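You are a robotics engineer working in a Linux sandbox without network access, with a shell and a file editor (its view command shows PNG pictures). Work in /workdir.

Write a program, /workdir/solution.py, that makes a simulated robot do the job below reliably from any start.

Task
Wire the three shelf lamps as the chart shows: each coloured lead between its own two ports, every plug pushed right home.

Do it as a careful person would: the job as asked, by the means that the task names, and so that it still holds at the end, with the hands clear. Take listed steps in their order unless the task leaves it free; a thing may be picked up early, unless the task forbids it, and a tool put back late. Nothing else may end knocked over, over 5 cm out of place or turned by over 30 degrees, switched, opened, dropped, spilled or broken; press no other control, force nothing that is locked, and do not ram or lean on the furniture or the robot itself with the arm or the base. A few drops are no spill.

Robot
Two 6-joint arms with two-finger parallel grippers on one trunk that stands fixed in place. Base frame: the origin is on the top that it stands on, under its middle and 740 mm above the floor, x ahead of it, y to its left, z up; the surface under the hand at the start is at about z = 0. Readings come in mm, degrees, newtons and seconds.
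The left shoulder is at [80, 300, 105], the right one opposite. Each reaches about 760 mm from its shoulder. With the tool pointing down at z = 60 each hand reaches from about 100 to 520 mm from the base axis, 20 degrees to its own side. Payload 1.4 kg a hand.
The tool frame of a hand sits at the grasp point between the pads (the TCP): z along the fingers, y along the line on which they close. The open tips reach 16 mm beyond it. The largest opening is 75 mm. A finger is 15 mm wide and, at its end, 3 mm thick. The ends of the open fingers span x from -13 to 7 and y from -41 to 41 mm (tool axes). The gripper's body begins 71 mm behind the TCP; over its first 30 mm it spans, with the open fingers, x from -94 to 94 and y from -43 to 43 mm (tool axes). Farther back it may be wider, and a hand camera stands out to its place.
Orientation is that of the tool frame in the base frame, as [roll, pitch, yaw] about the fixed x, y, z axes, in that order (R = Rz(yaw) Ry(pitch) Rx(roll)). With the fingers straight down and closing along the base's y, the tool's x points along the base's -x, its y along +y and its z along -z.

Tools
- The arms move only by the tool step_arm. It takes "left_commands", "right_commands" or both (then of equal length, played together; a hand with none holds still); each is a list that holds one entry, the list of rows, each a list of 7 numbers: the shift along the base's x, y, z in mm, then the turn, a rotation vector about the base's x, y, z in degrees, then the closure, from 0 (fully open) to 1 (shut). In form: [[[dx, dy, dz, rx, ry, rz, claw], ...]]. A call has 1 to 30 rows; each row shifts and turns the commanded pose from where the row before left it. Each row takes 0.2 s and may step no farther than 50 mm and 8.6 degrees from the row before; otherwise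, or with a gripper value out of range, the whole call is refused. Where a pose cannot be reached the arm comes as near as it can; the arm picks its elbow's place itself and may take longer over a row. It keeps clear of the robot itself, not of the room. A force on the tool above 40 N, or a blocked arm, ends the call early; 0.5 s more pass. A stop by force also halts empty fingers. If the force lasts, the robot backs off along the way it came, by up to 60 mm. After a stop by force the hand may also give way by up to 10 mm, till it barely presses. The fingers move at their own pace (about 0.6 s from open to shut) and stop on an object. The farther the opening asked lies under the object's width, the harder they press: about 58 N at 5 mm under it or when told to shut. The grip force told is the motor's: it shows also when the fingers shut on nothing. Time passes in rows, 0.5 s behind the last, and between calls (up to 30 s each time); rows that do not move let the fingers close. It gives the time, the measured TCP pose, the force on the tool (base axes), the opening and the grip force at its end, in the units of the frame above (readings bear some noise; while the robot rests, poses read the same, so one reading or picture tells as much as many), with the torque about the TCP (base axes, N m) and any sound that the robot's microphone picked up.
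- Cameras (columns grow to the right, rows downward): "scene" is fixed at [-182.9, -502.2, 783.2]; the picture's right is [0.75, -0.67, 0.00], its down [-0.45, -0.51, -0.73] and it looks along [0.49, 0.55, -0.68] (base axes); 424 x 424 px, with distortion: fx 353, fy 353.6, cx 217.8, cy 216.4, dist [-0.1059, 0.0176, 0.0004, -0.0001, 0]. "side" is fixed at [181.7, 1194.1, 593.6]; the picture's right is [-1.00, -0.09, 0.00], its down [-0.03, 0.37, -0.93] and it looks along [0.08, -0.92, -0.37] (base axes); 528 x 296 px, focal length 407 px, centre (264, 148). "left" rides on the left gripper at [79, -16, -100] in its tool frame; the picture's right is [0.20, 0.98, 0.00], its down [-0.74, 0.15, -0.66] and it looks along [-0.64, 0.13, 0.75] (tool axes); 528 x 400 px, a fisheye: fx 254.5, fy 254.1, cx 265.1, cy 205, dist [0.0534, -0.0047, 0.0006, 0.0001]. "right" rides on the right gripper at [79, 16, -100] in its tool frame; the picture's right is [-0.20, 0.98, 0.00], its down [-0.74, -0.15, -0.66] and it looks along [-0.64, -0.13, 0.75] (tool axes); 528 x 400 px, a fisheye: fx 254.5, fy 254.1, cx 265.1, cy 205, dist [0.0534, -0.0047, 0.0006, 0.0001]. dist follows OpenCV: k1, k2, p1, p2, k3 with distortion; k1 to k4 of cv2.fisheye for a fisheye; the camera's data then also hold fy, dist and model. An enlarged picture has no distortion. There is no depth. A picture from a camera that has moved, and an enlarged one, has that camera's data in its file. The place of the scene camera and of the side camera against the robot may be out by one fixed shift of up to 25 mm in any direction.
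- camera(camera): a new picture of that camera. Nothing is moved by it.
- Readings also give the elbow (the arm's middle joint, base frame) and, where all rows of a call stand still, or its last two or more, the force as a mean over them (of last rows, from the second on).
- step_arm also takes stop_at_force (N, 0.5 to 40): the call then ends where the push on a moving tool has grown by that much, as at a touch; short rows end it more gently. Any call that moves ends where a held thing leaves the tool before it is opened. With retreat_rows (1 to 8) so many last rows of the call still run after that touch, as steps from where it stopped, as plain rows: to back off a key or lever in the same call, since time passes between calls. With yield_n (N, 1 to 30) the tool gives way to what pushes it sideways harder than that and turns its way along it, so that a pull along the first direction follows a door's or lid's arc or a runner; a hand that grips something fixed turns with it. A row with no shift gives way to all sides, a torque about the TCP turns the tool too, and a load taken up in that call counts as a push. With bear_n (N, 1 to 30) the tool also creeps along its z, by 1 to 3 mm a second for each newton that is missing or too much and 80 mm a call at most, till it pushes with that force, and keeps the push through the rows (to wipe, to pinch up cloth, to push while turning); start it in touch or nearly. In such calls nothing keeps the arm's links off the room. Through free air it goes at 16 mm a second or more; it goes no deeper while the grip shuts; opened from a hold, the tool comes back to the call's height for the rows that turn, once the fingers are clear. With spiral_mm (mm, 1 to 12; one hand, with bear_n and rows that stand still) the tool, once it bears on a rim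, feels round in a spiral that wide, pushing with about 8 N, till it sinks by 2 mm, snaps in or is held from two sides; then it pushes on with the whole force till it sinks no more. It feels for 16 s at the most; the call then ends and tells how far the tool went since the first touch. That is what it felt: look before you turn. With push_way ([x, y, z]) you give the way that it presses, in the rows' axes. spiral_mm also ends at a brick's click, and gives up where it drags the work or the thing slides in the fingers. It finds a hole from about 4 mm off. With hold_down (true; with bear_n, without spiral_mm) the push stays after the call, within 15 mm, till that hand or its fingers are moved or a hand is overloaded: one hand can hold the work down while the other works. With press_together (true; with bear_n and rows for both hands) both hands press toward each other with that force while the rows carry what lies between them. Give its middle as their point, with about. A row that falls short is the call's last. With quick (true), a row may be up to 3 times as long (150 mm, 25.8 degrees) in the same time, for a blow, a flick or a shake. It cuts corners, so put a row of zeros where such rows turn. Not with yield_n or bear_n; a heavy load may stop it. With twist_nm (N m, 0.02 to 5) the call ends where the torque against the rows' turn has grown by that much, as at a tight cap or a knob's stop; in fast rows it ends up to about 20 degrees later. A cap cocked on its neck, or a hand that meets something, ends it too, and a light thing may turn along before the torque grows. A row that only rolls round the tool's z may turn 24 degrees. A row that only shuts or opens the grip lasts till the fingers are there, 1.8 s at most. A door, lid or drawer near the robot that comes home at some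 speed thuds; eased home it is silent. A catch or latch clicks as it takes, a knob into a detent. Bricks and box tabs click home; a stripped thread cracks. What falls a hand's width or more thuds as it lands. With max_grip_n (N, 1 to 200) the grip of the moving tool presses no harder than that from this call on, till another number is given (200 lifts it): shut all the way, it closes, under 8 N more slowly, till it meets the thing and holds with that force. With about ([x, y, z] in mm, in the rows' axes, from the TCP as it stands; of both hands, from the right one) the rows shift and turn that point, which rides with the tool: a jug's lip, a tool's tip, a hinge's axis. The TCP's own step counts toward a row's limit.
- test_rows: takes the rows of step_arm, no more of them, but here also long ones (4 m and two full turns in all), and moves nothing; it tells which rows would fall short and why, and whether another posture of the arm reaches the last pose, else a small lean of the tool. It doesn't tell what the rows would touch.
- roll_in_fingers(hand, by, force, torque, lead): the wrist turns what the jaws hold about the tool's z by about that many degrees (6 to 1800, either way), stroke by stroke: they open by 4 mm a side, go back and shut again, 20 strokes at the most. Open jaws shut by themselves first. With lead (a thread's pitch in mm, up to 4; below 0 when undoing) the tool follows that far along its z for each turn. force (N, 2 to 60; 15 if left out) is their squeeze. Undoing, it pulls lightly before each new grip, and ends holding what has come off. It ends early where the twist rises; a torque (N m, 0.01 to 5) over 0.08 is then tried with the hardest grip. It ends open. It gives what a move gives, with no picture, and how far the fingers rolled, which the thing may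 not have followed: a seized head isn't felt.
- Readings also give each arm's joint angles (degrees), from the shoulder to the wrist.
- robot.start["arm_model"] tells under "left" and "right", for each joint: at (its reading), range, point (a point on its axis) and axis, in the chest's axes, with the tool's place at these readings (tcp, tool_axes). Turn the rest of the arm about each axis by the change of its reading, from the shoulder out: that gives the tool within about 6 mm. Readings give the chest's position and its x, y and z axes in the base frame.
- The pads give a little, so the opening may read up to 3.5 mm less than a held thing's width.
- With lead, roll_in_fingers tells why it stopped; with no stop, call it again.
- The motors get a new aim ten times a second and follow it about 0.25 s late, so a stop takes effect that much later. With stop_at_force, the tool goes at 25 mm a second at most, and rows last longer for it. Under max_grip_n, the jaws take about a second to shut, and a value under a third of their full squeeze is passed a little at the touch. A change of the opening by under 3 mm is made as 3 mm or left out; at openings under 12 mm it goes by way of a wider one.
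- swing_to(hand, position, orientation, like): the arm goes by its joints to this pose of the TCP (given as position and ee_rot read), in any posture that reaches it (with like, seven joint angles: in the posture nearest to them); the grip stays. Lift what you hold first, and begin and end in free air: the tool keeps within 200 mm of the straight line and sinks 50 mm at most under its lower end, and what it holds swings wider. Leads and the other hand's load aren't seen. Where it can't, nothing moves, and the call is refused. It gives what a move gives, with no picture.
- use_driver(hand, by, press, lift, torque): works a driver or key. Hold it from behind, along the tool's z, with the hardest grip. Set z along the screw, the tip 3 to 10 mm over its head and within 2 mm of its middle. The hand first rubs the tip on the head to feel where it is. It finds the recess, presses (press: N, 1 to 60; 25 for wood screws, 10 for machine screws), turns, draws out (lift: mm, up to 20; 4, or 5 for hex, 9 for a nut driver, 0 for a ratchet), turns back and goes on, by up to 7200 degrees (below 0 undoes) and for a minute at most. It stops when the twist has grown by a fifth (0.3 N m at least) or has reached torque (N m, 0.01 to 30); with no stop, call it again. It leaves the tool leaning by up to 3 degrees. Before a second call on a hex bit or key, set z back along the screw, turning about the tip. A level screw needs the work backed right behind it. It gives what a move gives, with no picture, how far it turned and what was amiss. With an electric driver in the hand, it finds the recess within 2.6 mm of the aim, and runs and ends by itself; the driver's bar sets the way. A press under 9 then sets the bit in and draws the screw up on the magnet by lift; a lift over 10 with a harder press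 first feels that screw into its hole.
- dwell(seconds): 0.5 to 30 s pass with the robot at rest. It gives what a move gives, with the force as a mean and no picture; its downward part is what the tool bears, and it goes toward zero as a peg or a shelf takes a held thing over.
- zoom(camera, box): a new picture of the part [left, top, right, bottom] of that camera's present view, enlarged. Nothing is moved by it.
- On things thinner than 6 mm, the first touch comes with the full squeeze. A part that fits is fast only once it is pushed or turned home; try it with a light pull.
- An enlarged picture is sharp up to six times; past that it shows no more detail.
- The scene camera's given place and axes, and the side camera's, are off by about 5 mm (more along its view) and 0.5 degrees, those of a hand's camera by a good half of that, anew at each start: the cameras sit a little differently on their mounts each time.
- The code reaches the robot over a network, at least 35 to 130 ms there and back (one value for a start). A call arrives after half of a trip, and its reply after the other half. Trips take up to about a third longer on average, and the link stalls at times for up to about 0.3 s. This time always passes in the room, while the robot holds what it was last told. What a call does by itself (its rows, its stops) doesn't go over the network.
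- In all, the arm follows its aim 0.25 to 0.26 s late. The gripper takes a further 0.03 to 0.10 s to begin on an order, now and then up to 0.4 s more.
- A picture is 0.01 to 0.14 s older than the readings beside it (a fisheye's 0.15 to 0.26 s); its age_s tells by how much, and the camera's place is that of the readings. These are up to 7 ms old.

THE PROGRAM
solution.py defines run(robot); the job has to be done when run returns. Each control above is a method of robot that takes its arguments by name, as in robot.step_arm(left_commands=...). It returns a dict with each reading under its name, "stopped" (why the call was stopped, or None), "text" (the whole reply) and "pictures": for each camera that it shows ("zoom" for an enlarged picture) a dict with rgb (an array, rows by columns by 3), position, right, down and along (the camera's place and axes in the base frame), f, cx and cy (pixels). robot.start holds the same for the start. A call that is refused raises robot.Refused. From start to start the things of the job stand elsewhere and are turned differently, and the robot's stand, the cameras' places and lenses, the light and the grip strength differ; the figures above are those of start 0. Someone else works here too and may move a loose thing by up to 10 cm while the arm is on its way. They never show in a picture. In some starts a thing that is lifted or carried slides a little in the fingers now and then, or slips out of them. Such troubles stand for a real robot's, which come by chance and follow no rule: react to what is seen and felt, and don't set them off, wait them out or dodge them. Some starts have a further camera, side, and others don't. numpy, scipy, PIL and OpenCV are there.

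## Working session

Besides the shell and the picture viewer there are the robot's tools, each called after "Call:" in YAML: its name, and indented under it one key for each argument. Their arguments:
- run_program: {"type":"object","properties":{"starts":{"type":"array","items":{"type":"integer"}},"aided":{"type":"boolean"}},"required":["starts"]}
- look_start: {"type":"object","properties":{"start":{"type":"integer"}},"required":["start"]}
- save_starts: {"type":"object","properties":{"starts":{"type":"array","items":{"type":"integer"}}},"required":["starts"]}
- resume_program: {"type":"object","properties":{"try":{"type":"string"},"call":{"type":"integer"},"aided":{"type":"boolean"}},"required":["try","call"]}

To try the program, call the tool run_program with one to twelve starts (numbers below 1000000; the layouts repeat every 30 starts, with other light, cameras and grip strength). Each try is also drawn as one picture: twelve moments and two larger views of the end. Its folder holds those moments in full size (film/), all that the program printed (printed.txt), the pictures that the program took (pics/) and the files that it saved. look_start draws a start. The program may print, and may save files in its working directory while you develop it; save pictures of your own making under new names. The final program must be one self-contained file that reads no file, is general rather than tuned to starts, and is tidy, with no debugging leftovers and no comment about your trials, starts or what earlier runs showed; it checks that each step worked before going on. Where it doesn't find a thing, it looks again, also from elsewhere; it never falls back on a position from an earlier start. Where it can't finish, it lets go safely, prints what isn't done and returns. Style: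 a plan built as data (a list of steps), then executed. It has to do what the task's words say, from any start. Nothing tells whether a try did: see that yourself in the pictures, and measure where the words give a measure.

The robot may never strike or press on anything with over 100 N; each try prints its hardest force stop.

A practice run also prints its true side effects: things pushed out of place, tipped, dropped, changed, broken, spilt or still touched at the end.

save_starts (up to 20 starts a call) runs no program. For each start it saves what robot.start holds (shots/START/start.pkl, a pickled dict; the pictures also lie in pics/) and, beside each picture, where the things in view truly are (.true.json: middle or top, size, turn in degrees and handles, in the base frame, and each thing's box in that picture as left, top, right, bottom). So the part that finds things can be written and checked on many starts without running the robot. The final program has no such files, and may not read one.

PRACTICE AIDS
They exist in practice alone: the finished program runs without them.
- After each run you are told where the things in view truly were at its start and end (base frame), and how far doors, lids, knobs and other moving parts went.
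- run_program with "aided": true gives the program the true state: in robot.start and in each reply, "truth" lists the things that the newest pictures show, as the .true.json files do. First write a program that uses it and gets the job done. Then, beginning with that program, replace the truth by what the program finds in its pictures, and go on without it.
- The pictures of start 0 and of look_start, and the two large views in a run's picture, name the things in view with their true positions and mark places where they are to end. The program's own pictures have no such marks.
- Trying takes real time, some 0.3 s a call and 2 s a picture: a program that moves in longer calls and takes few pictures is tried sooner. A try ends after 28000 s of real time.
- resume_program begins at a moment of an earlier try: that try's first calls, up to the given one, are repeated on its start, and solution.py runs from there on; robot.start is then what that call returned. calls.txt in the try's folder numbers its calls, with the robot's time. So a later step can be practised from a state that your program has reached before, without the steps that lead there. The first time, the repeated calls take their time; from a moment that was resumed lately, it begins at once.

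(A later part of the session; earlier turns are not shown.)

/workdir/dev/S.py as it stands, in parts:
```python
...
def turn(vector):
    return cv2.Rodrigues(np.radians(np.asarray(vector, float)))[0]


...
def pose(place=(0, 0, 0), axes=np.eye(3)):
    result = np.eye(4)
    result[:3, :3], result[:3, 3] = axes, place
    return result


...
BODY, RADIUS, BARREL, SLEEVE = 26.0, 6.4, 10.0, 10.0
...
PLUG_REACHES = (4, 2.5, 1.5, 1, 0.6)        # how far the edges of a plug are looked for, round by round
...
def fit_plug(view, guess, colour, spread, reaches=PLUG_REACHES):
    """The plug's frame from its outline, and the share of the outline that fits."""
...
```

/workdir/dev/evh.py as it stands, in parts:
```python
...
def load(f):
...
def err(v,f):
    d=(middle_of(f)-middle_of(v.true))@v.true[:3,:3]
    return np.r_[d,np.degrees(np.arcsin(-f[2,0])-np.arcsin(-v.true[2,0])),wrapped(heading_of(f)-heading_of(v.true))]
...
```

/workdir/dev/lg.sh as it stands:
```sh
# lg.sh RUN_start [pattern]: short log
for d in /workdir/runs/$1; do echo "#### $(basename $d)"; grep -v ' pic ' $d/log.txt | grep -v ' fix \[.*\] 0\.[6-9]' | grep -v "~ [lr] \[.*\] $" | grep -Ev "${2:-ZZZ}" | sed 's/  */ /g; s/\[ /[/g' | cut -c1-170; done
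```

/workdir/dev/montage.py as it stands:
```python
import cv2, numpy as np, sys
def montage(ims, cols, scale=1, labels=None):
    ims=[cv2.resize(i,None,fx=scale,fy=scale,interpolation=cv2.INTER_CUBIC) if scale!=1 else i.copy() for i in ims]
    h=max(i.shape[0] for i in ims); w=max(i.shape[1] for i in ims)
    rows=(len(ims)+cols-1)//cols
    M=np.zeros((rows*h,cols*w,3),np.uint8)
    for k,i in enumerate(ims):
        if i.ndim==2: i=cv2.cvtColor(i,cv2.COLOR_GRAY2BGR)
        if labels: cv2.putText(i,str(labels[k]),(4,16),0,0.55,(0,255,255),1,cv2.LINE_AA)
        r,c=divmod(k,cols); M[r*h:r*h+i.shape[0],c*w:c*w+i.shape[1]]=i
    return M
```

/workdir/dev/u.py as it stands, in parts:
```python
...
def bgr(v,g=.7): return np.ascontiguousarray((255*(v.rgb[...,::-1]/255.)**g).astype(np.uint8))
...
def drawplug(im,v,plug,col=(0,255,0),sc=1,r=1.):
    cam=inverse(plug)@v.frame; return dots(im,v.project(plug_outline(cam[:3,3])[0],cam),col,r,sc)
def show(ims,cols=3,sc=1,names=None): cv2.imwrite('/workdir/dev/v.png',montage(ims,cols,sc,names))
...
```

View /workdir/runs/027_start12/film.png

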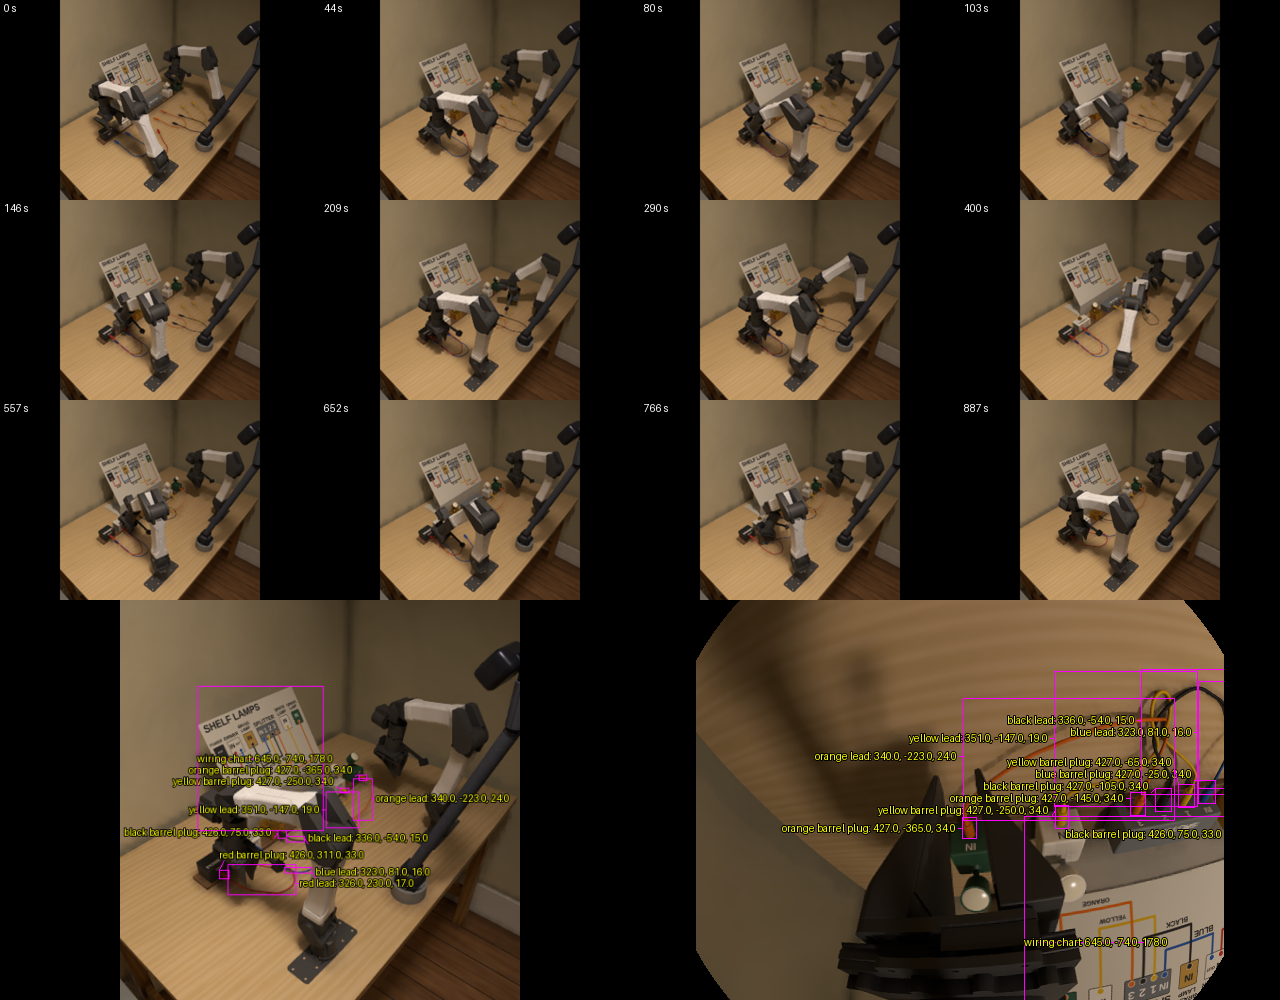

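```bash
cd /workdir; sh dev/lg.sh 027_start9 'test|seen|fix' | awk '$1>=355 && $1<=800' | cut -c1-150
```

```text
 356 c194 touch [-6.1 -1.1 -0.3]
 358 c195 ~ r [-24.4 -80. 48.1] F [2.1, 0.0, -3.8] ['stopped in row 6 (right hand): the arm was blocked; the commanded pose is now the measured one']
 358 c195 pressed [-5. -80.2 36.2] False 0 24
 361 c196 ~ r [-23. -81.1 46.4] F [-2.1, 0.9, 0.0] ['stopped in row 10 (right hand): the arm was blocked; the commanded pose is now the measured one']
 361 c196 pressed [-2.9 -80.7 35.5] False 5 25
 362 c199 hold [0. -0. -0. -0. -0. 0.] 0.4 6
 368 c200 line [5.7 -1.5 1.1]
 371 c201 line [-5.2 2.1 2.7]
 373 c202 line [-5.6 0.9 0.3]
 376 c203 line [-5.9 -0.6 -0.3]
 378 c204 line [-4.9 -0.3 -0.8]
 382 c205 touch [-2.9 -2.5 2.1]
 384 c206 ~ r [-22.4 -82.5 47.9] F [0.3, 1.1, -2.8] ['stopped in row 6 (right hand): the arm was blocked; the commanded pose is now the measured one']
 384 c206 pressed [-2.9 -82.4 36.1] False 0 24
 386 c207 ~ r [-22. -82.4 46.2] F [-1.9, 1.6, 0.2] ['stopped in row 10 (right hand): the arm was blocked; the commanded pose is now the measured one']
 386 c207 pressed [-1.9 -82.5 35.4] False 5 25
 389 c208 ~ r [-20.9 -82.5 47.6] F [1.4, 2.2, -4.8] ['stopped in row 10 (right hand): the arm was blocked; the commanded pose is now the measured one'
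 389 c208 pressed [-1.1 -82.5 36.1] False 0 32
 390 c211 hold [0. -0. 0. -0. -0. -0.] 0.45 6
 396 c212 line [-0.4 -1.8 1.5]
 399 c213 line [-2. 0.1 1.1]
 402 c214 line [-4.5 0.2 -0.6]
 405 c215 touch [-5.4 -0.3 -3.4]
 407 c216 ~ r [-26.3 -80.3 42.1] F [-0.9, -0.3, -1.3] ['stopped in row 6 (right hand): the arm was blocked; the commanded pose is now the measured one
 407 c216 pressed [-6.8 -80.2 30.1] False 0 24
 408 c219 hold [0. -0. 0. -0. -0. 0.] 0.46 6
 414 c220 line [-1.3 -1.3 0.6]
 417 c221 line [-3.4 -0.3 0.4]
 420 c222 touch [-3.5 -2.2 2. ]
 422 c223 ~ r [-22.9 -81.8 47.6] F [0.9, 1.5, -3.3] ['stopped in row 6 (right hand): the arm was blocked; the commanded pose is now the measured one']
 422 c223 pressed [-3.3 -82. 35.8] False 0 24
 425 c224 ~ r [-22.7 -82.3 46.4] F [0.2, 2.1, -2.6] ['stopped in row 10 (right hand): the arm was blocked; the commanded pose is now the measured one'
 425 c224 pressed [-2.7 -82.3 35.4] False 5 25
 426 c227 hold [0. 0. 0. 0. 0. -0.] 0.32 6
 432 c228 line [5.1 -3.6 1. ]
 435 c229 line [-5.7 2.7 1.5]
 437 c230 line [-7. 0.4 -0.4]
 440 c231 line [-4.8 -0.7 0.1]
 443 c232 touch [-5.3 2.8 -1.6]
 446 c233 ~ r [-26.2 -77.3 44.1] F [-0.5, 0.1, -0.3] ['stopped in row 6 (right hand): the arm was blocked; the commanded pose is now the measured one'
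 446 c233 pressed [-6.8 -76.9 32.1] False 0 24
 447 c236 hold [-0. -0. 0. -0. 0. 0.] 0.5 6
 452 c237 line [-3.4 -1. -0.1]
 455 c238 line [-2. -1.5 0.1]
 457 c239 line [-3. -0.8 0.2]
 461 c240 touch [-3.4 -2.8 1.7]
 463 c241 ~ r [-22.8 -82.6 47.4] F [1.1, 1.5, -2.6] ['stopped in row 6 (right hand): the arm was blocked; the commanded pose is now the measured one']
 463 c241 pressed [-3.3 -82.5 35.6] False 0 24
 465 c242 ~ r [-22.9 -83. 45.8] F [-2.0, 1.6, -1.3] ['stopped in row 10 (right hand): the arm was blocked; the commanded pose is now the measured one'
 465 c242 pressed [-2.9 -82.6 34.8] False 5 25
 465 c242 !! the black plug did not go into splitter 2
 472 c246 plan splitter 2 splitter in dimmer out splitter 1 white lamp
 472 c246 == put a black plug into splitter 2
 478 c251 top [-84.4 -91.6] -86 0.91 0 44
 478 c251 pinch Pinch(along=16, gap=28.0, tips=2.5, side=0) 0.0 0.0
 478 c251 grasp ('right', (Pinch(along=16, gap=28.0, tips=2.5, side=0), 0, 0, False))
 489 c255 hover [0.5 -0.5 0. 0. 0. -0.1] 0.9
 499 c259 down [0.5 -0.2 0.2]
 499 c260 between [-0.9 -0.1 1.3 0. 1.2 -0.5] 0.96
 500 c261 shut 11.8
 502 c263 hold [1.4 -0.2 -1.9 -0. 0.1 -0.1] 0.96 0
 502 c263 lay [-100. -50.] 0
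 514 c270 top [-99.4 -64. ] -61 0.91 9 65
 514 c270 pinch Pinch(along=16, gap=28.0, tips=2.5, side=0) 0.0 0.0
 514 c270 grasp ('right', (Pinch(along=16, gap=28.0, tips=2.5, side=0), 35, 0, True))
 519 c273 hover [1.2 0. -0. -0. 0. 0.3] 0.8
 526 c276 down [0.2 -0.4 0. ]
 526 c277 between [3.4 -1. -0.2 0. -0.1 0.8] 0.78
 528 c278 shut 11.2
 530 c280 hold [-0.4 -0.4 0. 0. -0.3 0.3] 0.91 0
 535 c284 hold [-0.8 0.1 0.5 -0. -0.4 0.5] 0.73 0
 539 c285 line [-3.4 -1.6 0.6]
 542 c286 line [-2.7 -0. 0.3]
 545 c287 touch [-2.9 -0.9 1.1]
 548 c288 ~ r [-21. -80.1 46.4] F [1.3, 0.6, -3.7] ['heard: snap', 'stopped in row 6 (right hand): the arm was blocked; the commanded pose is now the 
 548 c288 pressed [2.9 -80.5 34.4] True 0 24
 550 c290 == put a blue plug into splitter in
 556 c295 top [-46.8 173.8] 16 1.0 0 0
 556 c295 pinch Pinch(along=16, gap=28.0, tips=2.5, side=0) 0.0 0.0
 556 c295 grasp ('right', (Pinch(along=16, gap=28.0, tips=2.5, side=0), 35, 0, True))
 572 c301 hover [1.1 -0.2 0. 0. 0. -0.8] 0.91
 578 c304 down [-0.8 -1.6 -0.7]
 578 c305 between [-1. 0.6 0.5 -0. 0.8 -0.1] 0.96
 580 c306 shut 11.2
 581 c308 hold [-1.1 -0.3 -0.1 -0. 0.6 -0.8] 0.95 0
 586 c312 hold [-0.2 0.2 0. -0. -0.5 0.6] 1.0 0
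 590 c313 line [-1.7 -2.1 2.3]
 592 c314 line [-0.8 1.2 1.6]
 595 c315 line [-2.5 0.1 1. ]
 598 c316 touch [-5.5 -1. 0.2]
 600 c317 ~ r [-16.7 -1.9 46.4] F [-28.9, -4.3, -0.4] ['heard: snap']
 602 c318 pressed [-0.9 0.2 33.8] True 0 24
 605 c320 == put a blue plug into dimmer out
 612 c326 top [-77.4 262.8] 51 0.81 522 741
 612 c326 pinch Pinch(along=7, gap=20, tips=2.5, side=0) 7.8 7.8
 612 c326 grasp ('left', (Pinch(along=7, gap=20, tips=2.5, side=0), 20, 0, False))
 617 c329 hover [0.2 0.2 -0. -0. 0. 0.2] 0.91
 630 c334 down [2.5 1.9 -0.9]
 630 c335 between [-1.2 0.8 -0.5 -0. 3.4 1.5] 0.8
 639 c338 down [-0.1 -0.1 0.4]
 639 c339 between [1.2 1.1 -1. -0.2 -0.1 2.1] 0.74
 641 c340 shut 11.5
 641 c340 draw out [-15.5 12.7 -0. ]
 644 c343 hold [0.9 0.5 -0.5 -0. -1.9 0.3] 0.97 0
 644 c343 lay [-100. 168.] 0
 655 c350 top [-100. 168.] 0 0.0 692 960
 657 c353 top [-104.1 206.7] 18 0.97 282 488
 657 c353 pinch Pinch(along=10, gap=28.0, tips=2.5, side=0) 9.2 9.2
 657 c353 grasp ('left', (Pinch(along=10, gap=28.0, tips=2.5, side=0), 20, 0, False))
 663 c356 hover [2.3 0.5 0. -0. 0. 1. ] 0.99
 670 c359 down [1.6 2.4 0.8]
 670 c360 between [-2.7 0.1 4.6 0.1 -3.2 0.7] 0.93
 682 c364 down [0.7 1.2 -0.8]
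 682 c365 between [-0.6 -0.7 0.6 -0. -2. -0.5] 0.93
 684 c366 shut 11.5
 684 c366 draw out [7.9 -23.7 0. ]
 686 c369 hold [2.6 0.2 -1.7 -0. -1.5 -0.2] 0.96 0
 686 c369 lay [-100. 168.] 0
 697 c376 top [-100. 168.] 0 0.0 688 906
 700 c379 top [-105.2 203.9] 20 0.98 302 507
 700 c379 pinch Pinch(along=10, gap=28.0, tips=2.5, side=0) 6.0 6.0
 700 c379 grasp ('left', (Pinch(along=13, gap=28.0, tips=2.5, side=0), 35, 0, True))
 705 c382 hover [2. 1.7 0. -0. 0. 1.1] 0.97
 712 c385 down [0.2 2.2 -0.6]
 712 c386 between [0.3 0.8 3.6 -0. -7.1 -0.2] 0.91
 714 c387 shut 11.5
 714 c387 draw out [8.6 -23.5 -0. ]
 717 c390 hold [0.2 0.7 -0.5 0. 5.2 2.8] 1.0 0
 722 c394 hold [-2.4 -0.3 1. 0. -5.2 -2.1] 0.95 0
 722 c394 lay [-100. 168.] 0
 734 c401 top [-72.5 171.3] -7 1.0 373 817
 734 c401 pinch Pinch(along=16, gap=28.0, tips=2.5, side=0) 0.0 0.0
 734 c401 grasp ('left', (Pinch(along=16, gap=28.0, tips=2.5, side=0), 35, 0, True))
 738 c404 hover [-1.8 0.6 -0. -0. -0. -1.8] 0.92
 751 c409 down [1.5 0.1 -0.7]
 751 c410 between [0.9 3.3 -5.6 -0. 16.9 8. ] 0.94
 761 c413 down [-0.9 0.6 0.7]
 761 c414 between [-1.1 -2.5 4.8 -0. -9.1 -5.5] 0.91
 763 c415 shut 11.5
 765 c417 hold [0.4 0.3 0.3 0. 1. 0.4] 1.0 0
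 769 c421 hold [-1.2 -0.1 0.5 -0. -0.2 0.3] 1.0 0
 773 c422 line [-1.9 4.5 -0.1]
 775 c423 line [0.1 0.9 1.3]
 778 c424 line [-0.7 -1. 1.9]
 780 c425 line [-1.5 -0.5 1. ]
 784 c426 touch [-4.8 1.3 0.4]
 786 c427 ~ l [-19.7 199. 43.9] F [0.9, -1.4, -2.5] ['heard: snap', 'stopped in row 6 (left hand): the arm was blocked (hand on something outside); th
 786 c427 pressed [0.4 199.1 34. ] True 0 24
 789 c429 == put a yellow plug into splitter 1
 794 c433 top [-105.9 -305.8] -14 0.85 387 467
 794 c433 pinch Pinch(along=16, gap=18, tips=2.5, side=-16) 14.5 52.0
 794 c434 grasp ('right', (Pinch(along=16, gap=18, tips=2.5, side=-16), 35, 0, True))
 799 c439 hover [0.7 0.4 -0. 0. 0. -0.2] 0.97
```

```bash
cd /workdir; sed 's/  */ /g; s/\[ /[/g' runs/027_start9/log.txt | awk '$1>=300 && $1<=364' | cut -c1-200; cat dev/ms.py
```

```text
 300 c165 line [-3.3 -1. 0. ]
 303 c166 ~ r [-28.4 98.8 46.5] F [-12.7, -7.6, -2.5] 
 303 c166 touch [-0.4 -2. 0.1]
 305 c167 ~ r [-18.2 96.9 47.3] F [-25.7, -4.2, -1.2] ['heard: snap']
 306 c168 pressed [3.8 99.6 33.4] True 0 24
 309 c170 == put a black plug into splitter 2
 312 c172 fix [0.1 0.7 -0.4 -0.1 0. 0.2] 0.73 3
 312 c172 pic 058w
 312 c172 seen bla[-52.2 -155.5]-43/0.90 yel[-128. -393.6]-12/0.83 yel[-105.6 -308.3]-14/0.80
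 316 c174 fix [-0.6 0.5 -0.7 0.3 -0.1 0.1] 0.74 4
 316 c174 pic 059w
 316 c174 seen bla[-52.3 -154.8]-42/0.88
 316 c175 pic 060t
 316 c175 top [-50.3 -156.3] -42 0.9 624 1597
 316 c175 pinch Pinch(along=16, gap=28.0, tips=2.5, side=0) 0.0 0.0
 316 c175 grasp ('right', (Pinch(along=16, gap=28.0, tips=2.5, side=0), 35, 0, True))
 321 c177 fix [-1.8 0.9 0.2 0.3 0.3 0.4] 0.77 3
 321 c177 pic 061w
 321 c178 pic 062v
 321 c178 hover [-4.8 -3.9 -0. 0. -0. 12.2] 0.67
 331 c182 down [1.9 -2.3 -0.3]
 331 c183 pic 063g
 331 c183 between [0.1 0.6 -0. 0. 0.7 -4.3] 0.67
 334 c184 shut 11.5
 335 c186 pic 064h
 335 c186 hold [0. -0. -0. 0. 0. -0.] 0.52 6
 344 c190 fix [-0.4 -0.2 -0.5 -0.1 0.4 -0. ] 0.68 3
 344 c190 pic 065w
 344 c191 pic 066h
 344 c191 hold [0. -0. 0. 0. -0. 0.] 0.41 6
 350 c192 line [-3.2 -4.5 -1.5]
 353 c193 line [-4. -0.6 0. ]
 356 c194 ~ r [-25.5 -80.9 45.7] F [-16.4, -2.5, 0.1] 
 356 c194 touch [-6.1 -1.1 -0.3]
 358 c195 ~ r [-24.4 -80. 48.1] F [2.1, 0.0, -3.8] ['stopped in row 6 (right hand): the arm was blocked; the commanded pose is now the measured one']
 358 c195 pressed [-5. -80.2 36.2] False 0 24
 361 c196 ~ r [-23. -81.1 46.4] F [-2.1, 0.9, 0.0] ['stopped in row 10 (right hand): the arm was blocked; the commanded pose is now the measured one']
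 361 c196 pressed [-2.9 -80.7 35.5] False 5 25
 362 c198 fix [-1.9 -0.7 1.5 -0.4 -0. 0.1] 0.65 3
 362 c198 pic 067w
 362 c199 pic 068h
 362 c199 hold [0. -0. -0. -0. -0. 0.] 0.4 6
import sys,pickle,glob,cv2,numpy as np
sys.path.insert(0,'/workdir/dev')
from montage import montage
# usage: ms.py cols scale run_start/name ...
cols=int(sys.argv[1]); sc=float(sys.argv[2]); ims=[];names=[]
for a in sys.argv[3:]:
    d,n=a.split('/')
    for nn in n.split(','):
      for f in sorted(glob.glob(f'/workdir/runs/{d}/{nn}*.pkl')):
        p=pickle.load(open(f,'rb')); im=(255*(p['rgb'][...,::-1]/255.)**.7).astype(np.uint8)
        ims.append(im); names.append(f.split('start')[1][:-4])
cv2.imwrite('/workdir/dev/v.png',montage(ims,cols,sc,names))
```

```bash
cd /workdir; python dev/ms.py 3 0.8 027_start9/060,062,063,064,066,068
```

```text
(no output)
```

View /workdir/dev/v.png

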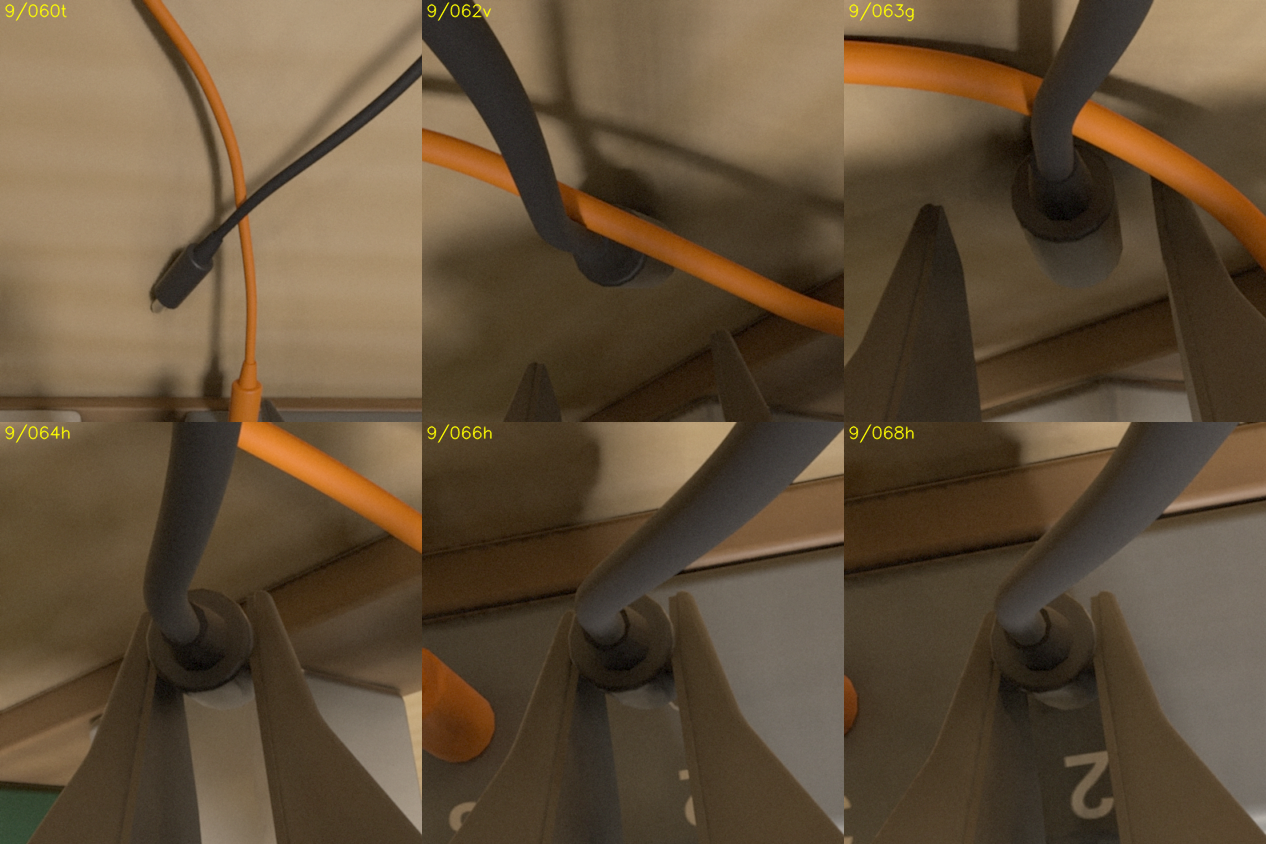

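```bash
cd /workdir/dev; cat t37.py; cat evh.py; cat u.py
```

```text
from evh import *
def refit(view, guess, colour, spread):
    trials = []
    for (rise, tilt), reaches in product(((0, 0), (-3, 0), (2, 10), (4, 20), (0, -10)), ((1.5, 1, 0.6), (4, 2.5, 1.5, 1, 0.6))):
        frame, share = fit_plug(view, guess @ pose((-BODY / 2, 0, rise), turn(Y * tilt)) @ pose(X * BODY / 2), colour, spread, reaches)
        change = np.r_[carry(inverse(guess), middle_of(frame)) + X * BODY / 2, turn_of(guess[:3, :3].T @ frame[:3, :3])]
        trials.append((share - np.linalg.norm(change * [0.02, 0.01, 0.01, 0, 0.012, 0.005]), frame, share))
    return max(trials, key=lambda trial: trial[0])[1:]
def two(f):
    v=load(f)
    if not v: return
    fr,sh=fit_near_plug(v,v.p['guess'],v.p['colour'],(2, 0.5, 2, 0.01, 3, 1.2) if f[-5]=='h' else (2, 3, 1, 0.01, 2.5, 5))
    return f,v.p['colour'],err(v,fr),round(sh,2),'guess',err(v,v.p['guess']).round(1)
if __name__=='__main__':
    fs=sorted(glob.glob(f'/workdir/runs/02[56]*/*{sys.argv[1]}.pkl'))
    report([r for r in Pool(2).map(two,fs) if r],(6,4.5))
import sys,glob,pickle,re,importlib,numpy as np
from multiprocessing import Pool
sys.path.insert(0,'/workdir/dev')
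from u import *
from lay import BY
def load(f):
    p=pickle.load(open(f,'rb')); v=View(p,p['frame']); v.hidden=p['hidden'].astype(np.float32); v.p=p
    by=BY[int(re.search(r'start(\d+)',f).group(1))%30]; t=p['truth']; t=t['things'] if isinstance(t,dict) else t
    T=[o for o in t if 'plug' in o['name'] and p['colour'] in o['name']]
    m=middle_of(p['guess'])
    if not T: return None
    o=min(T,key=lambda o:np.linalg.norm(np.array(o['centre'])-[440.5,by,0]-m)); c=np.array(o['centre'])-[440.5,by,0]
    if np.linalg.norm(c-m)>15: return None
    h=o['yaw']+90; 
    if abs(wrapped(h-heading_of(p['guess'])))>90: h+=180
    v.true=pose(c,turn(Z*h)@turn(Y*(90-o.get('tilt',90))))@pose(X*13); return v
def err(v,f):
    d=(middle_of(f)-middle_of(v.true))@v.true[:3,:3]
    return np.r_[d,np.degrees(np.arcsin(-f[2,0])-np.arcsin(-v.true[2,0])),wrapped(heading_of(f)-heading_of(v.true))]
def report(R,big=(4,7)):
    for c in COLOURS:
        E=np.array([r[2] for r in R if r[1]==c]); print(c,len(E),'mean',E.mean(0),'sd',E.std(0),'big',((abs(E[:,0])>big[0])|(abs(E[:,3])>big[1])).sum())
    for r in R:
        if abs(r[2][0])>big[0] or abs(r[2][3])>big[1]: print(r[0].split('runs/')[1],r[1],r[2].round(1),*r[3:])
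def one(f):
    v=load(f)
    return v and (f,v.p['colour'],err(v,v.p['plug']),'guess',err(v,v.p['guess']).round(1))
if __name__=='__main__':
    fs=sorted(glob.glob(f'/workdir/runs/{sys.argv[1]}/*{sys.argv[2]}.pkl'))
    report([r for r in Pool(2).map(one,fs) if r])
import sys,pickle,glob; sys.path.insert(0,'/workdir/dev')
import S
from S import *
from montage import montage
np.set_printoptions(precision=2,suppress=True,linewidth=200)
def ld(run,n):
    p=pickle.load(open(glob.glob(f'/workdir/runs/{run}*/{n}.pkl')[0] if not n.endswith('.pkl') else n,'rb')); v=View(p,p['frame']); v.hidden=p['hidden'].astype(np.float32); v.p=p; return v
def bgr(v,g=.7): return np.ascontiguousarray((255*(v.rgb[...,::-1]/255.)**g).astype(np.uint8))
def dots(im,px,col=(0,255,0),r=1.,sc=1):
    for u in px: cv2.circle(im,tuple(np.clip((u+.5)*sc*16-8,-1e6,1e6).astype(int)),int(16*r),col,-1,cv2.LINE_AA,4)
    return im
def drawplug(im,v,plug,col=(0,255,0),sc=1,r=1.):
    cam=inverse(plug)@v.frame; return dots(im,v.project(plug_outline(cam[:3,3])[0],cam),col,r,sc)
def show(ims,cols=3,sc=1,names=None): cv2.imwrite('/workdir/dev/v.png',montage(ims,cols,sc,names))
COL=dict(red=(0,0,255),orange=(0,128,255),yellow=(0,255,255),blue=(255,0,0),black=(255,255,255))
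def mapim(v,m,k=0):
    o=np.zeros(v.rgb.shape,np.float32)
    for c,col in COL.items(): o+=m[c][...,k,None]*np.array(col)*(.5 if c=='black' else 1)
    o=np.clip(o,0,255).astype(np.uint8); o[v.hidden>0]=(0,80,0); return o
```

```bash
cd /workdir/dev; python evh.py '027*' h; python evh.py '027*' g; python evh.py '027*' t;  python evh.py '027*' v
```

```text
red 26 mean [ 1.37  0.61  0.05 -0.04  0.14] sd [1.02 0.57 0.66 0.99 0.39] big 0
orange 24 mean [ 1.08  0.05  0.28 -0.04 -0.24] sd [1.29 0.72 0.57 0.69 0.47] big 0
yellow 26 mean [ 2.51 -0.56 -0.36 -0.64  0.05] sd [1.23 0.71 0.71 0.5  0.47] big 3
blue 34 mean [1.12 0.47 0.21 0.56 0.44] sd [1.33 0.72 0.94 1.29 1.19] big 1
black 35 mean [ 2.05  0.02 -0.39 -1.94  0.77] sd [1.7  0.76 1.19 4.28 4.71] big 11
027_start10/116h.pkl yellow [ 4.1  0.4 -1.4 -0.5  0.3] guess [ 3.9  0.5 -1.4  0.1  0.6]
027_start14/055h.pkl black [ 4.6 -0.2 -1.3 -0.7 -0.2] guess [ 5.1 -0.  -1.5 -1.   1.4]
027_start14/061h.pkl black [  8.2   2.9  -3.8 -10.7  27.5] guess [  2.2   1.1  -2.8 -13.1  23.9]
027_start14/091h.pkl blue [ 4.2 -0.  -1.7 -0.7 -0.4] guess [ 4.  -0.  -1.5  0.7 -0.6]
027_start14/097h.pkl yellow [ 4.2 -1.5  0.5 -1.3 -0.4] guess [ 4.4 -1.   0.1 -0.8  0.2]
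027_start14/105h.pkl yellow [ 4.7 -1.3  0.1 -0.4 -0.1] guess [ 5.3 -0.9  0.2 -1.   0.6]
027_start9/057h.pkl black [ 4.3 -0.  -0.6 -0.5 -0.5] guess [ 2.8 -0.1 -0.1  0.4 -1.3]
027_start9/064h.pkl black [ 1.9 -0.8 -1.1 -9.4 -1.2] guess [ 1.9 -0.8 -1.1 -9.4 -1.2]
027_start9/066h.pkl black [ 1.1  0.1 -1.6 -8.7 -1.8] guess [ 1.1  0.1 -1.6 -8.7 -1.8]
027_start9/068h.pkl black [ 1.2 -0.4 -1.5 -8.7 -0.9] guess [ 1.2 -0.4 -1.5 -8.7 -0.9]
027_start9/070h.pkl black [ 0.9  0.4 -1.5 -9.6 -1.2] guess [ 0.9  0.4 -1.5 -9.6 -1.2]
027_start9/072h.pkl black [ 1.2  0.5 -1.7 -8.8 -1.4] guess [ 1.2  0.5 -1.7 -8.8 -1.4]
027_start9/074h.pkl black [ 1.6 -0.3 -1.4 -9.7 -1.3] guess [ 1.6 -0.3 -1.4 -9.7 -1.3]
027_start9/076h.pkl black [ 1.2  0.2 -2.  -8.7 -1.3] guess [ 1.2  0.2 -2.  -8.7 -1.3]
027_start9/089h.pkl black [ 4.2 -0.1  0.8 -0.3  0.3] guess [ 4.6  0.4  0.8  0.  -0. ]
red 16 mean [ 0.16  0.74 -0.52  0.29 -0.06] sd [0.99 0.73 0.87 0.87 0.32] big 0
orange 12 mean [ 0.47  0.52 -0.45  0.29 -0.23] sd [1.08 1.03 0.48 0.57 0.42] big 0
yellow 12 mean [ 1.92 -0.47 -0.73 -0.15  0.13] sd [1.43 0.92 0.7  0.78 0.41] big 1
blue 24 mean [ 0.66  1.02 -0.42  1.93  1.37] sd [1.09 1.07 1.08 3.1  2.67] big 3
black 17 mean [ 1.36 -0.01 -0.41 -1.04  1.37] sd [1.49 1.05 0.83 3.   5.72] big 2
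027_start12/097g.pkl blue [-0.6 -1.2  1.   9.5  9. ] guess [-2.7 -4.   0.5  0.   4. ]
027_start12/098g.pkl blue [-0.5  1.4  0.   8.2  6.3] guess [-0.7  0.8 -0.   9.5  9. ]
027_start14/060g.pkl black [  2.6   1.2  -1.8 -12.1  24.1] guess [  0.5   0.9  -2.5 -12.   25.7]
027_start14/104g.pkl yellow [ 4.2 -1.   0.   1.1  0. ] guess [ 1.1  0.5 -0.5  0.  -0.1]
027_start9/088g.pkl black [ 5.3 -0.8 -0.8 -0.1  0.9] guess [ 1.8  0.4 -0.5 -0.   0.1]
027_start9/132g.pkl blue [ 0.8  3.1 -3.3  9.8  6. ] guess [-1.   1.6 -1.6 -7.  -2.2]
red 14 mean [ 0.39  0.48 -0.5  -0.14  0.08] sd [0.44 0.48 0.01 0.52 0.38] big 0
orange 12 mean [ 0.44 -0.37 -0.5  -0.    0.4 ] sd [0.55 0.59 0.   0.   0.36] big 0
yellow 14 mean [ 0.4   0.53 -0.5  -0.   -0.01] sd [0.71 0.67 0.   0.   0.58] big 0
blue 22 mean [ 0.63  0.28 -0.78  0.32  0.27] sd [0.4  0.51 0.76 2.83 1.04] big 3
black 18 mean [ 0.66  0.32 -0.81 -2.28 -0.67] sd [0.86 0.74 0.77 5.85 4.74] big 2
027_start14/057t.pkl black [  0.5   0.1  -2.4 -12.   11.7] guess [  0.7   0.6  -2.4 -12.   15.5]
027_start9/060t.pkl black [  3.7   1.4  -3.3 -23.  -15.8] guess [  1.4   2.   -4.3 -23.  -16.2]
027_start9/112t.pkl blue [-0.3  0.6 -3.5  8.   3.4] guess [-0.4  0.5 -3.5  8.   3.3]
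027_start9/121t.pkl blue [ 0.8  0.1 -2.6  8.   3.1] guess [ 0.5  0.1 -2.6  8.   3.4]
027_start9/129t.pkl blue [ 0.2  0.9 -1.5 -7.  -0.9] guess [ 0.6  0.5 -1.4 -7.  -3.5]
red 14 mean [ 0.22  0.65 -0.51 -0.14  0.07] sd [1.1  0.51 0.02 0.52 0.39] big 0
orange 12 mean [-0.06  0.44 -0.5   0.   -0.17] sd [1.01 0.71 0.   0.   0.36] big 0
yellow 13 mean [ 0.3   0.12 -0.5  -0.   -0.08] sd [1.17 0.47 0.   0.   0.53] big 0
blue 19 mean [-0.03  0.75 -0.86  0.37  0.28] sd [1.73 0.85 0.91 3.05 1.53] big 3
black 18 mean [ 0.63 -0.15 -0.94 -2.28  0.04] sd [1.49 1.35 1.25 5.85 4.97] big 2
027_start14/059v.pkl black [  0.8  -0.2  -2.4 -12.   18.8] guess [  0.5   0.1  -2.4 -12.   11.7]
027_start9/062v.pkl black [ -1.9  -3.8  -5.7 -23.   -3.6] guess [  3.7   1.4  -3.3 -23.  -15.8]
027_start9/114v.pkl blue [ 1.9  0.9 -3.8  8.   4.3] guess [-0.3  0.6 -3.5  8.   3.4]
027_start9/123v.pkl blue [ 2.7  1.6 -2.9  8.   4.1] guess [ 0.8  0.1 -2.6  8.   3.1]
027_start9/131v.pkl blue [-1.6  1.9 -1.7 -7.  -2.7] guess [ 0.2  0.9 -1.5 -7.  -0.9]
```

```bash
cd /workdir/dev; cat > t38.py <<'EOF'
from evh import *
ims=[]
for n in ('027_start9/063g','027_start9/064h','027_start9/066h','027_start14/060g','027_start14/061h','027_start14/063h'):
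    fs=glob.glob(f'/workdir/runs/{n}.pkl')
    if not fs: continue
    v=load(fs[0]); g=v.p['guess']; print(n, 'guess',err(v,g))
    for (rise, tilt), reaches in product(((0, 0), (-3, 0), (2, 10), (4, 20), (0, -10)), (PLUG_REACHES[2:], PLUG_REACHES)):
        start = g @ pose((-BODY / 2, 0, rise), turn(Y * tilt)) @ pose(X * BODY / 2)
        fr,sh=fit_plug(v,start,'black',(2,.5,2,.01,3,1.2),reaches); print('  ',rise,tilt,len(reaches),err(v,fr).round(1),round(sh,2))
    im=bgr(v); drawplug(im,v,v.true,(0,255,0),r=2); drawplug(im,v,g,(0,0,255),r=2); ims.append(im)
show(ims,3,.8)
EOF
python t38.py
```

```text
027_start9/063g guess [ 1.26 -1.62 -0.46 -2.    3.75]
   0 0 3 [ 3.9 -1.2 -0.9  1.5  6.1] 0.34
   0 0 5 [ 1.2  0.  -0.3 -1.  -0.5] 0.63
   -3 0 3 [ 1.6 -0.4 -2.8 -2.4  2.9] 0.43
   -3 0 5 [ 0.4 -0.  -3.6 17.2 -0.4] 0.84
   2 10 3 [ 1.7 -1.1  1.7  9.3  4.6] 0.26
   2 10 5 [ 7.3 -0.  -0.1  7.4 -1. ] 0.61
   4 20 3 [ 5.1 -1.8  3.3 19.   7. ] 0.39
   4 20 5 [ 2.5 -2.   5.4 19.4  3.1] 0.23
   0 -10 3 [ 5.9 -0.8 -2.6 -6.1  3.6] 0.36
   0 -10 5 [ 1.4 -0.  -0.4 -1.5 -0.4] 0.59
027_start9/064h guess [ 1.88 -0.77 -1.14 -9.36 -1.23]
   0 0 3 [ 2.3 -1.6 -0.8 -4.1 -1.1] 0.35
   0 0 5 [ 0.1 -1.5 -0.7  8.2 -2. ] 0.79
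   -3 0 3 [  2.1  -0.7  -4.2 -11.1  -1.8] 0.36
   -3 0 5 [  2.9  -1.5  -4.4 -11.6  -4.4] 0.3
   2 10 3 [ 3.1 -1.5  0.2  1.9 -2.2] 0.73
   2 10 5 [ 1.4 -1.6 -0.9  8.8 -2.9] 0.81
   4 20 3 [ 2.4 -1.7  3.  16.7 -0.4] 0.15
   4 20 5 [-0.4 -1.7 -1.1 11.1 -5.8] 0.76
   0 -10 3 [  2.3  -0.9  -3.  -16.4  -2.1] 0.42
   0 -10 5 [  1.6  -0.9  -4.2 -13.2  -3.2] 0.39
027_start9/066h guess [ 1.14  0.06 -1.58 -8.72 -1.76]
   0 0 3 [ 2.4 -0.9 -1.1 -3.2  0.4] 0.39
   0 0 5 [ 1.7  0.3 -2.7 -2.7 -2.9] 0.24
   -3 0 3 [ 0.5 -0.4 -3.9 -6.6 -1.9] 0.23
   -3 0 5 [  0.4   0.8  -6.7 -10.6  -4.7] 0.15
   2 10 3 [ 2.7 -0.4 -0.   0.4 -0.8] 0.43
   2 10 5 [ 2.4  1.2  0.5 15.6 -4. ] 0.43
   4 20 3 [ 1.8 -1.   2.7 14.6 -0.9] 0.5
   4 20 5 [-2.  -0.6 -0.9  7.8 -2.8] 0.72
   0 -10 3 [  2.6   1.   -1.4 -18.4  -3.1] 0.23
   0 -10 5 [ 2.4  1.4 -3.2 -8.8 -2.3] 0.31
027_start14/060g guess [  0.45   0.87  -2.46 -12.    25.68]
   0 0 3 [  2.3   1.   -1.9 -13.8  24.7] 0.6
   0 0 5 [ 0.5  0.3 -1.5 11.  21.7] 0.76
   -3 0 3 [ 1.3 -0.2 -5.4 -9.7 23.9] 0.43
   -3 0 5 [  0.8  -0.5  -5.6 -11.2  23.8] 0.45
   2 10 3 [ 1.6  1.2 -0.  -1.7 24.3] 0.63
   2 10 5 [-0.   0.8  1.   2.5 23.2] 0.62
   4 20 3 [-1.2  0.5  1.8  2.9 22.8] 0.79
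   4 20 5 [-1.3  0.5  1.7  3.4 22.7] 0.7
   0 -10 3 [  0.6   0.2  -2.8 -24.2  26.4] 0.5
   0 -10 5 [  3.4   1.4  -2.3 -14.3  24.8] 0.54
027_start14/061h guess [  2.16   1.08  -2.84 -13.05  23.9 ]
   0 0 3 [ 5.1  1.7 -3.4 -7.6 24.1] 0.5
   0 0 5 [ 4.7  1.5 -2.5 -3.3 24. ] 0.83
   -3 0 3 [  5.6   2.   -4.3 -12.3  25.6] 0.43
   -3 0 5 [ 5.8  1.7 -3.1 -4.1 24.2] 0.88
   2 10 3 [ 3.   1.2 -1.7 -1.9 23.9] 0.88
   2 10 5 [ 3.7  1.3 -2.  -2.3 23.9] 0.88
   4 20 3 [ 0.5  0.6  0.5  4.6 23.2] 0.55
   4 20 5 [ 1.6  0.9 -0.8  0.3 23.6] 0.88
   0 -10 3 [  4.7   1.1  -4.5 -15.8  25.4] 0.39
   0 -10 5 [ 5.7  1.8 -3.  -4.4 24.4] 0.88
```

View /workdir/dev/v.png

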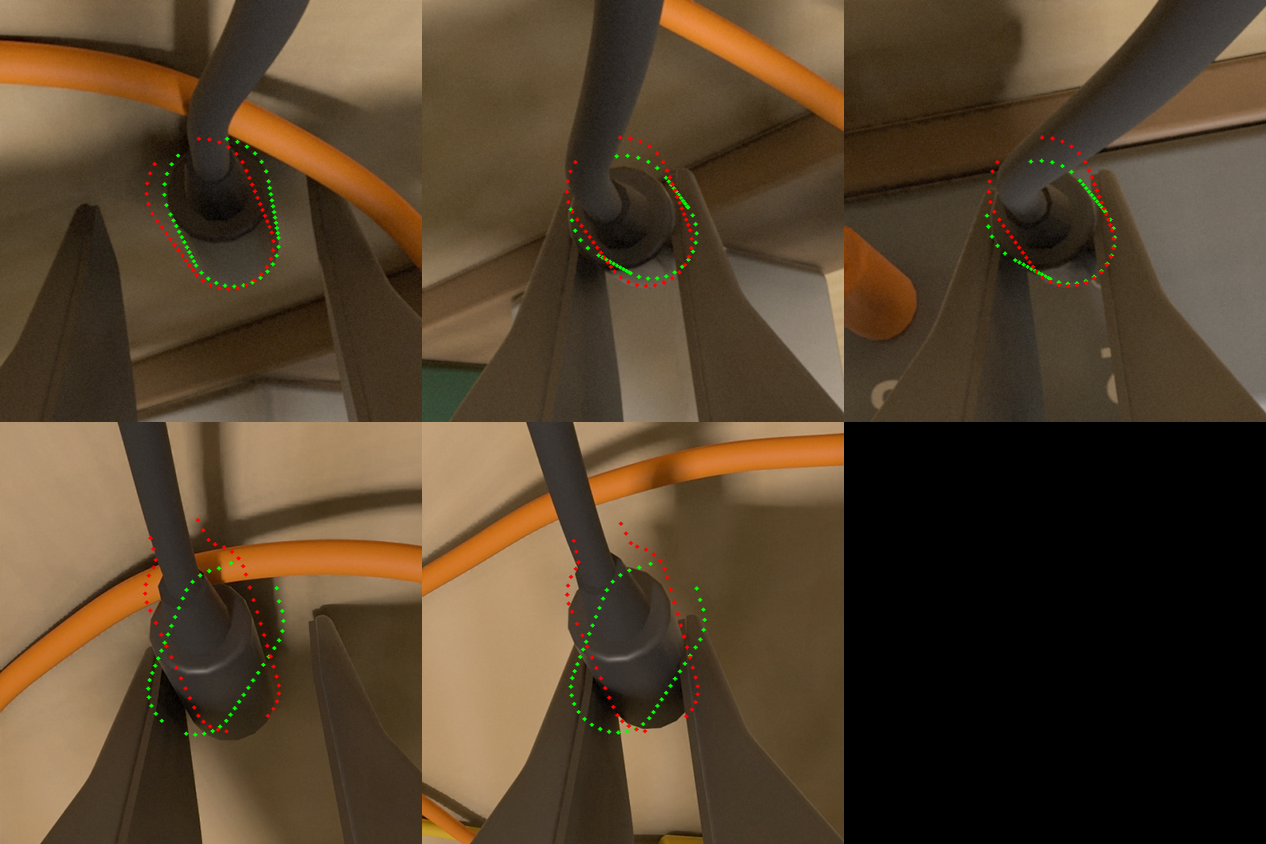

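```bash
cd /workdir; grep -h -o "the arm was blocked[^;]*" runs/02[67]*/log.txt | sort | uniq -c; grep -H "on something" runs/02[67]*/log.txt | sed 's/  */ /g' | cut -c1-200; echo; grep -h " hold " runs/027*/log.txt | awk '{print $(NF-1)}' | sort -n | uniq -c | head -20; sh dev/lg.sh 027_start10 'test|seen|fix' | awk '$1>=520 && $1<=640' | cut -c1-150;  sh dev/lg.sh 027_start13 'test|seen|fix' | awk '$1>=365 && $1<=430' | cut -c1-150
```

```text
     93 the arm was blocked
      3 the arm was blocked (hand on something outside)
runs/026_start0/log.txt: 348 c190 ~ l [-15.6 -79.7 41.3] F [-1.6, -0.1, -0.7] ['heard: snap', 'stopped in row 21 (left hand): the arm was blocked (hand on something outside); the commanded pose is now
runs/027_start14/log.txt: 580 c311 ~ l [-15.2 198.6 44.9] F [1.6, 0.1, -3.7] ['heard: snap', 'stopped in row 11 (left hand): the arm was blocked (hand on something outside); the commanded pose is now 
runs/027_start9/log.txt: 786 c427 ~ l [-19.7 199. 43.9] F [0.9, -1.4, -2.5] ['heard: snap', 'stopped in row 6 (left hand): the arm was blocked (hand on something outside); the commanded pose is now th

      1 0.32
      1 0.4
      1 0.41
      1 0.45
      1 0.46
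      1 0.5
      1 0.52
      1 0.57
      1 0.62
      1 0.64
      1 0.65
      1 0.68
      1 0.71
      2 0.73
      1 0.82
      1 0.84
      1 0.86
      1 0.87
      5 0.9
      4 0.91
 521 c296 pressed [1.1 -80.6 33.7] True 0 24
 524 c298 == put a yellow plug into splitter 1
 527 c301 top [-40.1 -337.8] -18 0.97 560 2170
 527 c301 pinch Pinch(along=16, gap=18, tips=2.5, side=-20) 15.5 81.2
 527 c301 grasp ('right', (Pinch(along=16, gap=18, tips=2.5, side=-20), 35, 0, True))
 531 c304 hover [-0.3 0.8 -0. -0. 0. 0.5] 1.0
 544 c309 down [1.9 -0.6 0.7]
 556 c315 down [-0.8 -5.6 6. ]
 570 c322 down [-0.2 1.2 -1.4]
 570 c323 between [0.1 2. 0.6 -1.1 13.2 -12.4] 0.38
 573 c324 shut 0.0
 573 c324 !! the fingers did not shut on the yellow plug alone
 576 c326 plan splitter 1 white lamp
 576 c326 == put a yellow plug into splitter 1
 579 c329 top [-37.4 -328. ] -14 0.97 571 2599
 579 c329 pinch Pinch(along=20, gap=18, tips=2.5, side=-20) 19.8 106.5
 579 c329 grasp ('right', (Pinch(along=20, gap=18, tips=2.5, side=-20), 35, 0, True))
 581 c331 drag [-92.8 -313.2] 165 [-80. 0. 0.]
 598 c338 down [2.4 -2.1 1.3]
 600 c339 shut 1.7
 608 c346 top [-36.2 -328.4] -17 0.0 759 2122
 611 c349 top [-111. -329.] -19 0.96 116 653
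 611 c349 pinch Pinch(along=16, gap=28.0, tips=2.5, side=0) 0.0 0.0
 611 c350 grasp ('right', (Pinch(along=16, gap=28.0, tips=2.5, side=0), 35, 0, True))
 616 c355 hover [0.2 -0. -0. -0. -0. -0.6] 0.97
 623 c358 down [1.5 0.2 -0.8]
 623 c359 between [2.1 -0.5 -1.1 0. -0.7 0.1] 1.0
 624 c360 shut 11.6
 626 c362 hold [-0.3 -0.3 0.4 -0. -0.3 -0.1] 0.95 0
 633 c367 hold [0.2 -0.2 0.1 0. -0.6 -0.3] 1.0 0
 636 c368 line [1.1 -3.5 5.1]
 639 c369 line [-1.5 -0.1 2.5]
 380 c224 hover [1.1 0.2 0. -0. -0. -0.2] 0.71
 394 c229 down [4.1 -4.8 6.9]
 394 c229 !! the fingers did not get down to the lead
 396 c231 plan brass lamp splitter 2 splitter 1 white lamp
 396 c231 == put a black plug into brass lamp
 404 c235 top [-125.2 -146.2] -15 0.85 843 555
 404 c235 pinch Pinch(along=19, gap=28.0, tips=2.5, side=0) 1.5 1.5
 404 c235 grasp ('left', (Pinch(along=19, gap=28.0, tips=2.5, side=0), 35, 0, True))
 418 c241 hover [0.9 0.3 -0. 0. -0. 0.3] 0.77
```

```bash
cd /workdir; grep -H "pic .*b$" runs/027*/log.txt | sed 's/  */ /g' | cut -c6-; grep "pic" runs/027_start10/log.txt | awk '$1>=525 && $1<=580' | tr -s ' ' | tr '\n' ';'; echo;  grep "pic" runs/027_start13/log.txt | awk '$1>=365 && $1<=405' | tr -s ' '| tr '\n' ';'; echo; sh dev/lg.sh 027_start13 'test|seen|fix' | awk '$1>=345 && $1<=382' | cut -c1-150
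```

```text
027_start10/log.txt: 545 c311 pic 099b
027_start10/log.txt: 558 c317 pic 100b
027_start12/log.txt: 530 c298 pic 095b
027_start12/log.txt: 542 c304 pic 096b
027_start12/log.txt: 626 c363 pic 116b
027_start12/log.txt: 635 c368 pic 117b
027_start14/log.txt: 280 c156 pic 050b
027_start14/log.txt: 289 c161 pic 051b
027_start8/log.txt: 381 c209 pic 066b
027_start8/log.txt: 387 c213 pic 067b
027_start8/log.txt: 462 c258 pic 079b
027_start8/log.txt: 471 c263 pic 080b
027_start9/log.txt: 809 c444 pic 141b
027_start9/log.txt: 814 c448 pic 142b
 527 c300 pic 095w; 527 c301 pic 096t; 531 c303 pic 097w; 531 c304 pic 098v; 545 c311 pic 099b; 558 c317 pic 100b; 570 c323 pic 101g; 579 c328 pic 102w; 579 c329 pic 103t;
 380 c223 pic 074w; 380 c224 pic 075v; 404 c234 pic 076w; 404 c235 pic 077t;
 347 c204 touch [-3.5 1. 0.5]
 349 c205 ~ l [-21.4 242.1 45.3] F [1.5, -1.3, -2.5] ['heard: snap', 'stopped in row 6 (left hand): the arm was blocked; the commanded pose is now the
 349 c205 pressed [1.2 242.4 34.1] True 0 24
 352 c207 == put a black plug into brass lamp
 357 c212 top [-139.9 -78.6] 5 0.0 141 27
 361 c216 top [-122.4 -154.5] -17 0.73 853 653
 361 c216 pinch Pinch(along=22, gap=20, tips=2.5, side=0) 5.0 5.0
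 361 c217 grasp ('left', (Pinch(along=22, gap=20, tips=2.5, side=0), 35, 0, True))
 380 c224 hover [1.1 0.2 0. -0. -0. -0.2] 0.71
```

```bash
cd /workdir; python dev/ms.py 4 0.6 027_start10/096,098,099,100,101,103 027_start13/073,075 027_start12/092,095,096,097 027_start12/099,100,101,102
```

```text
(no output)
```

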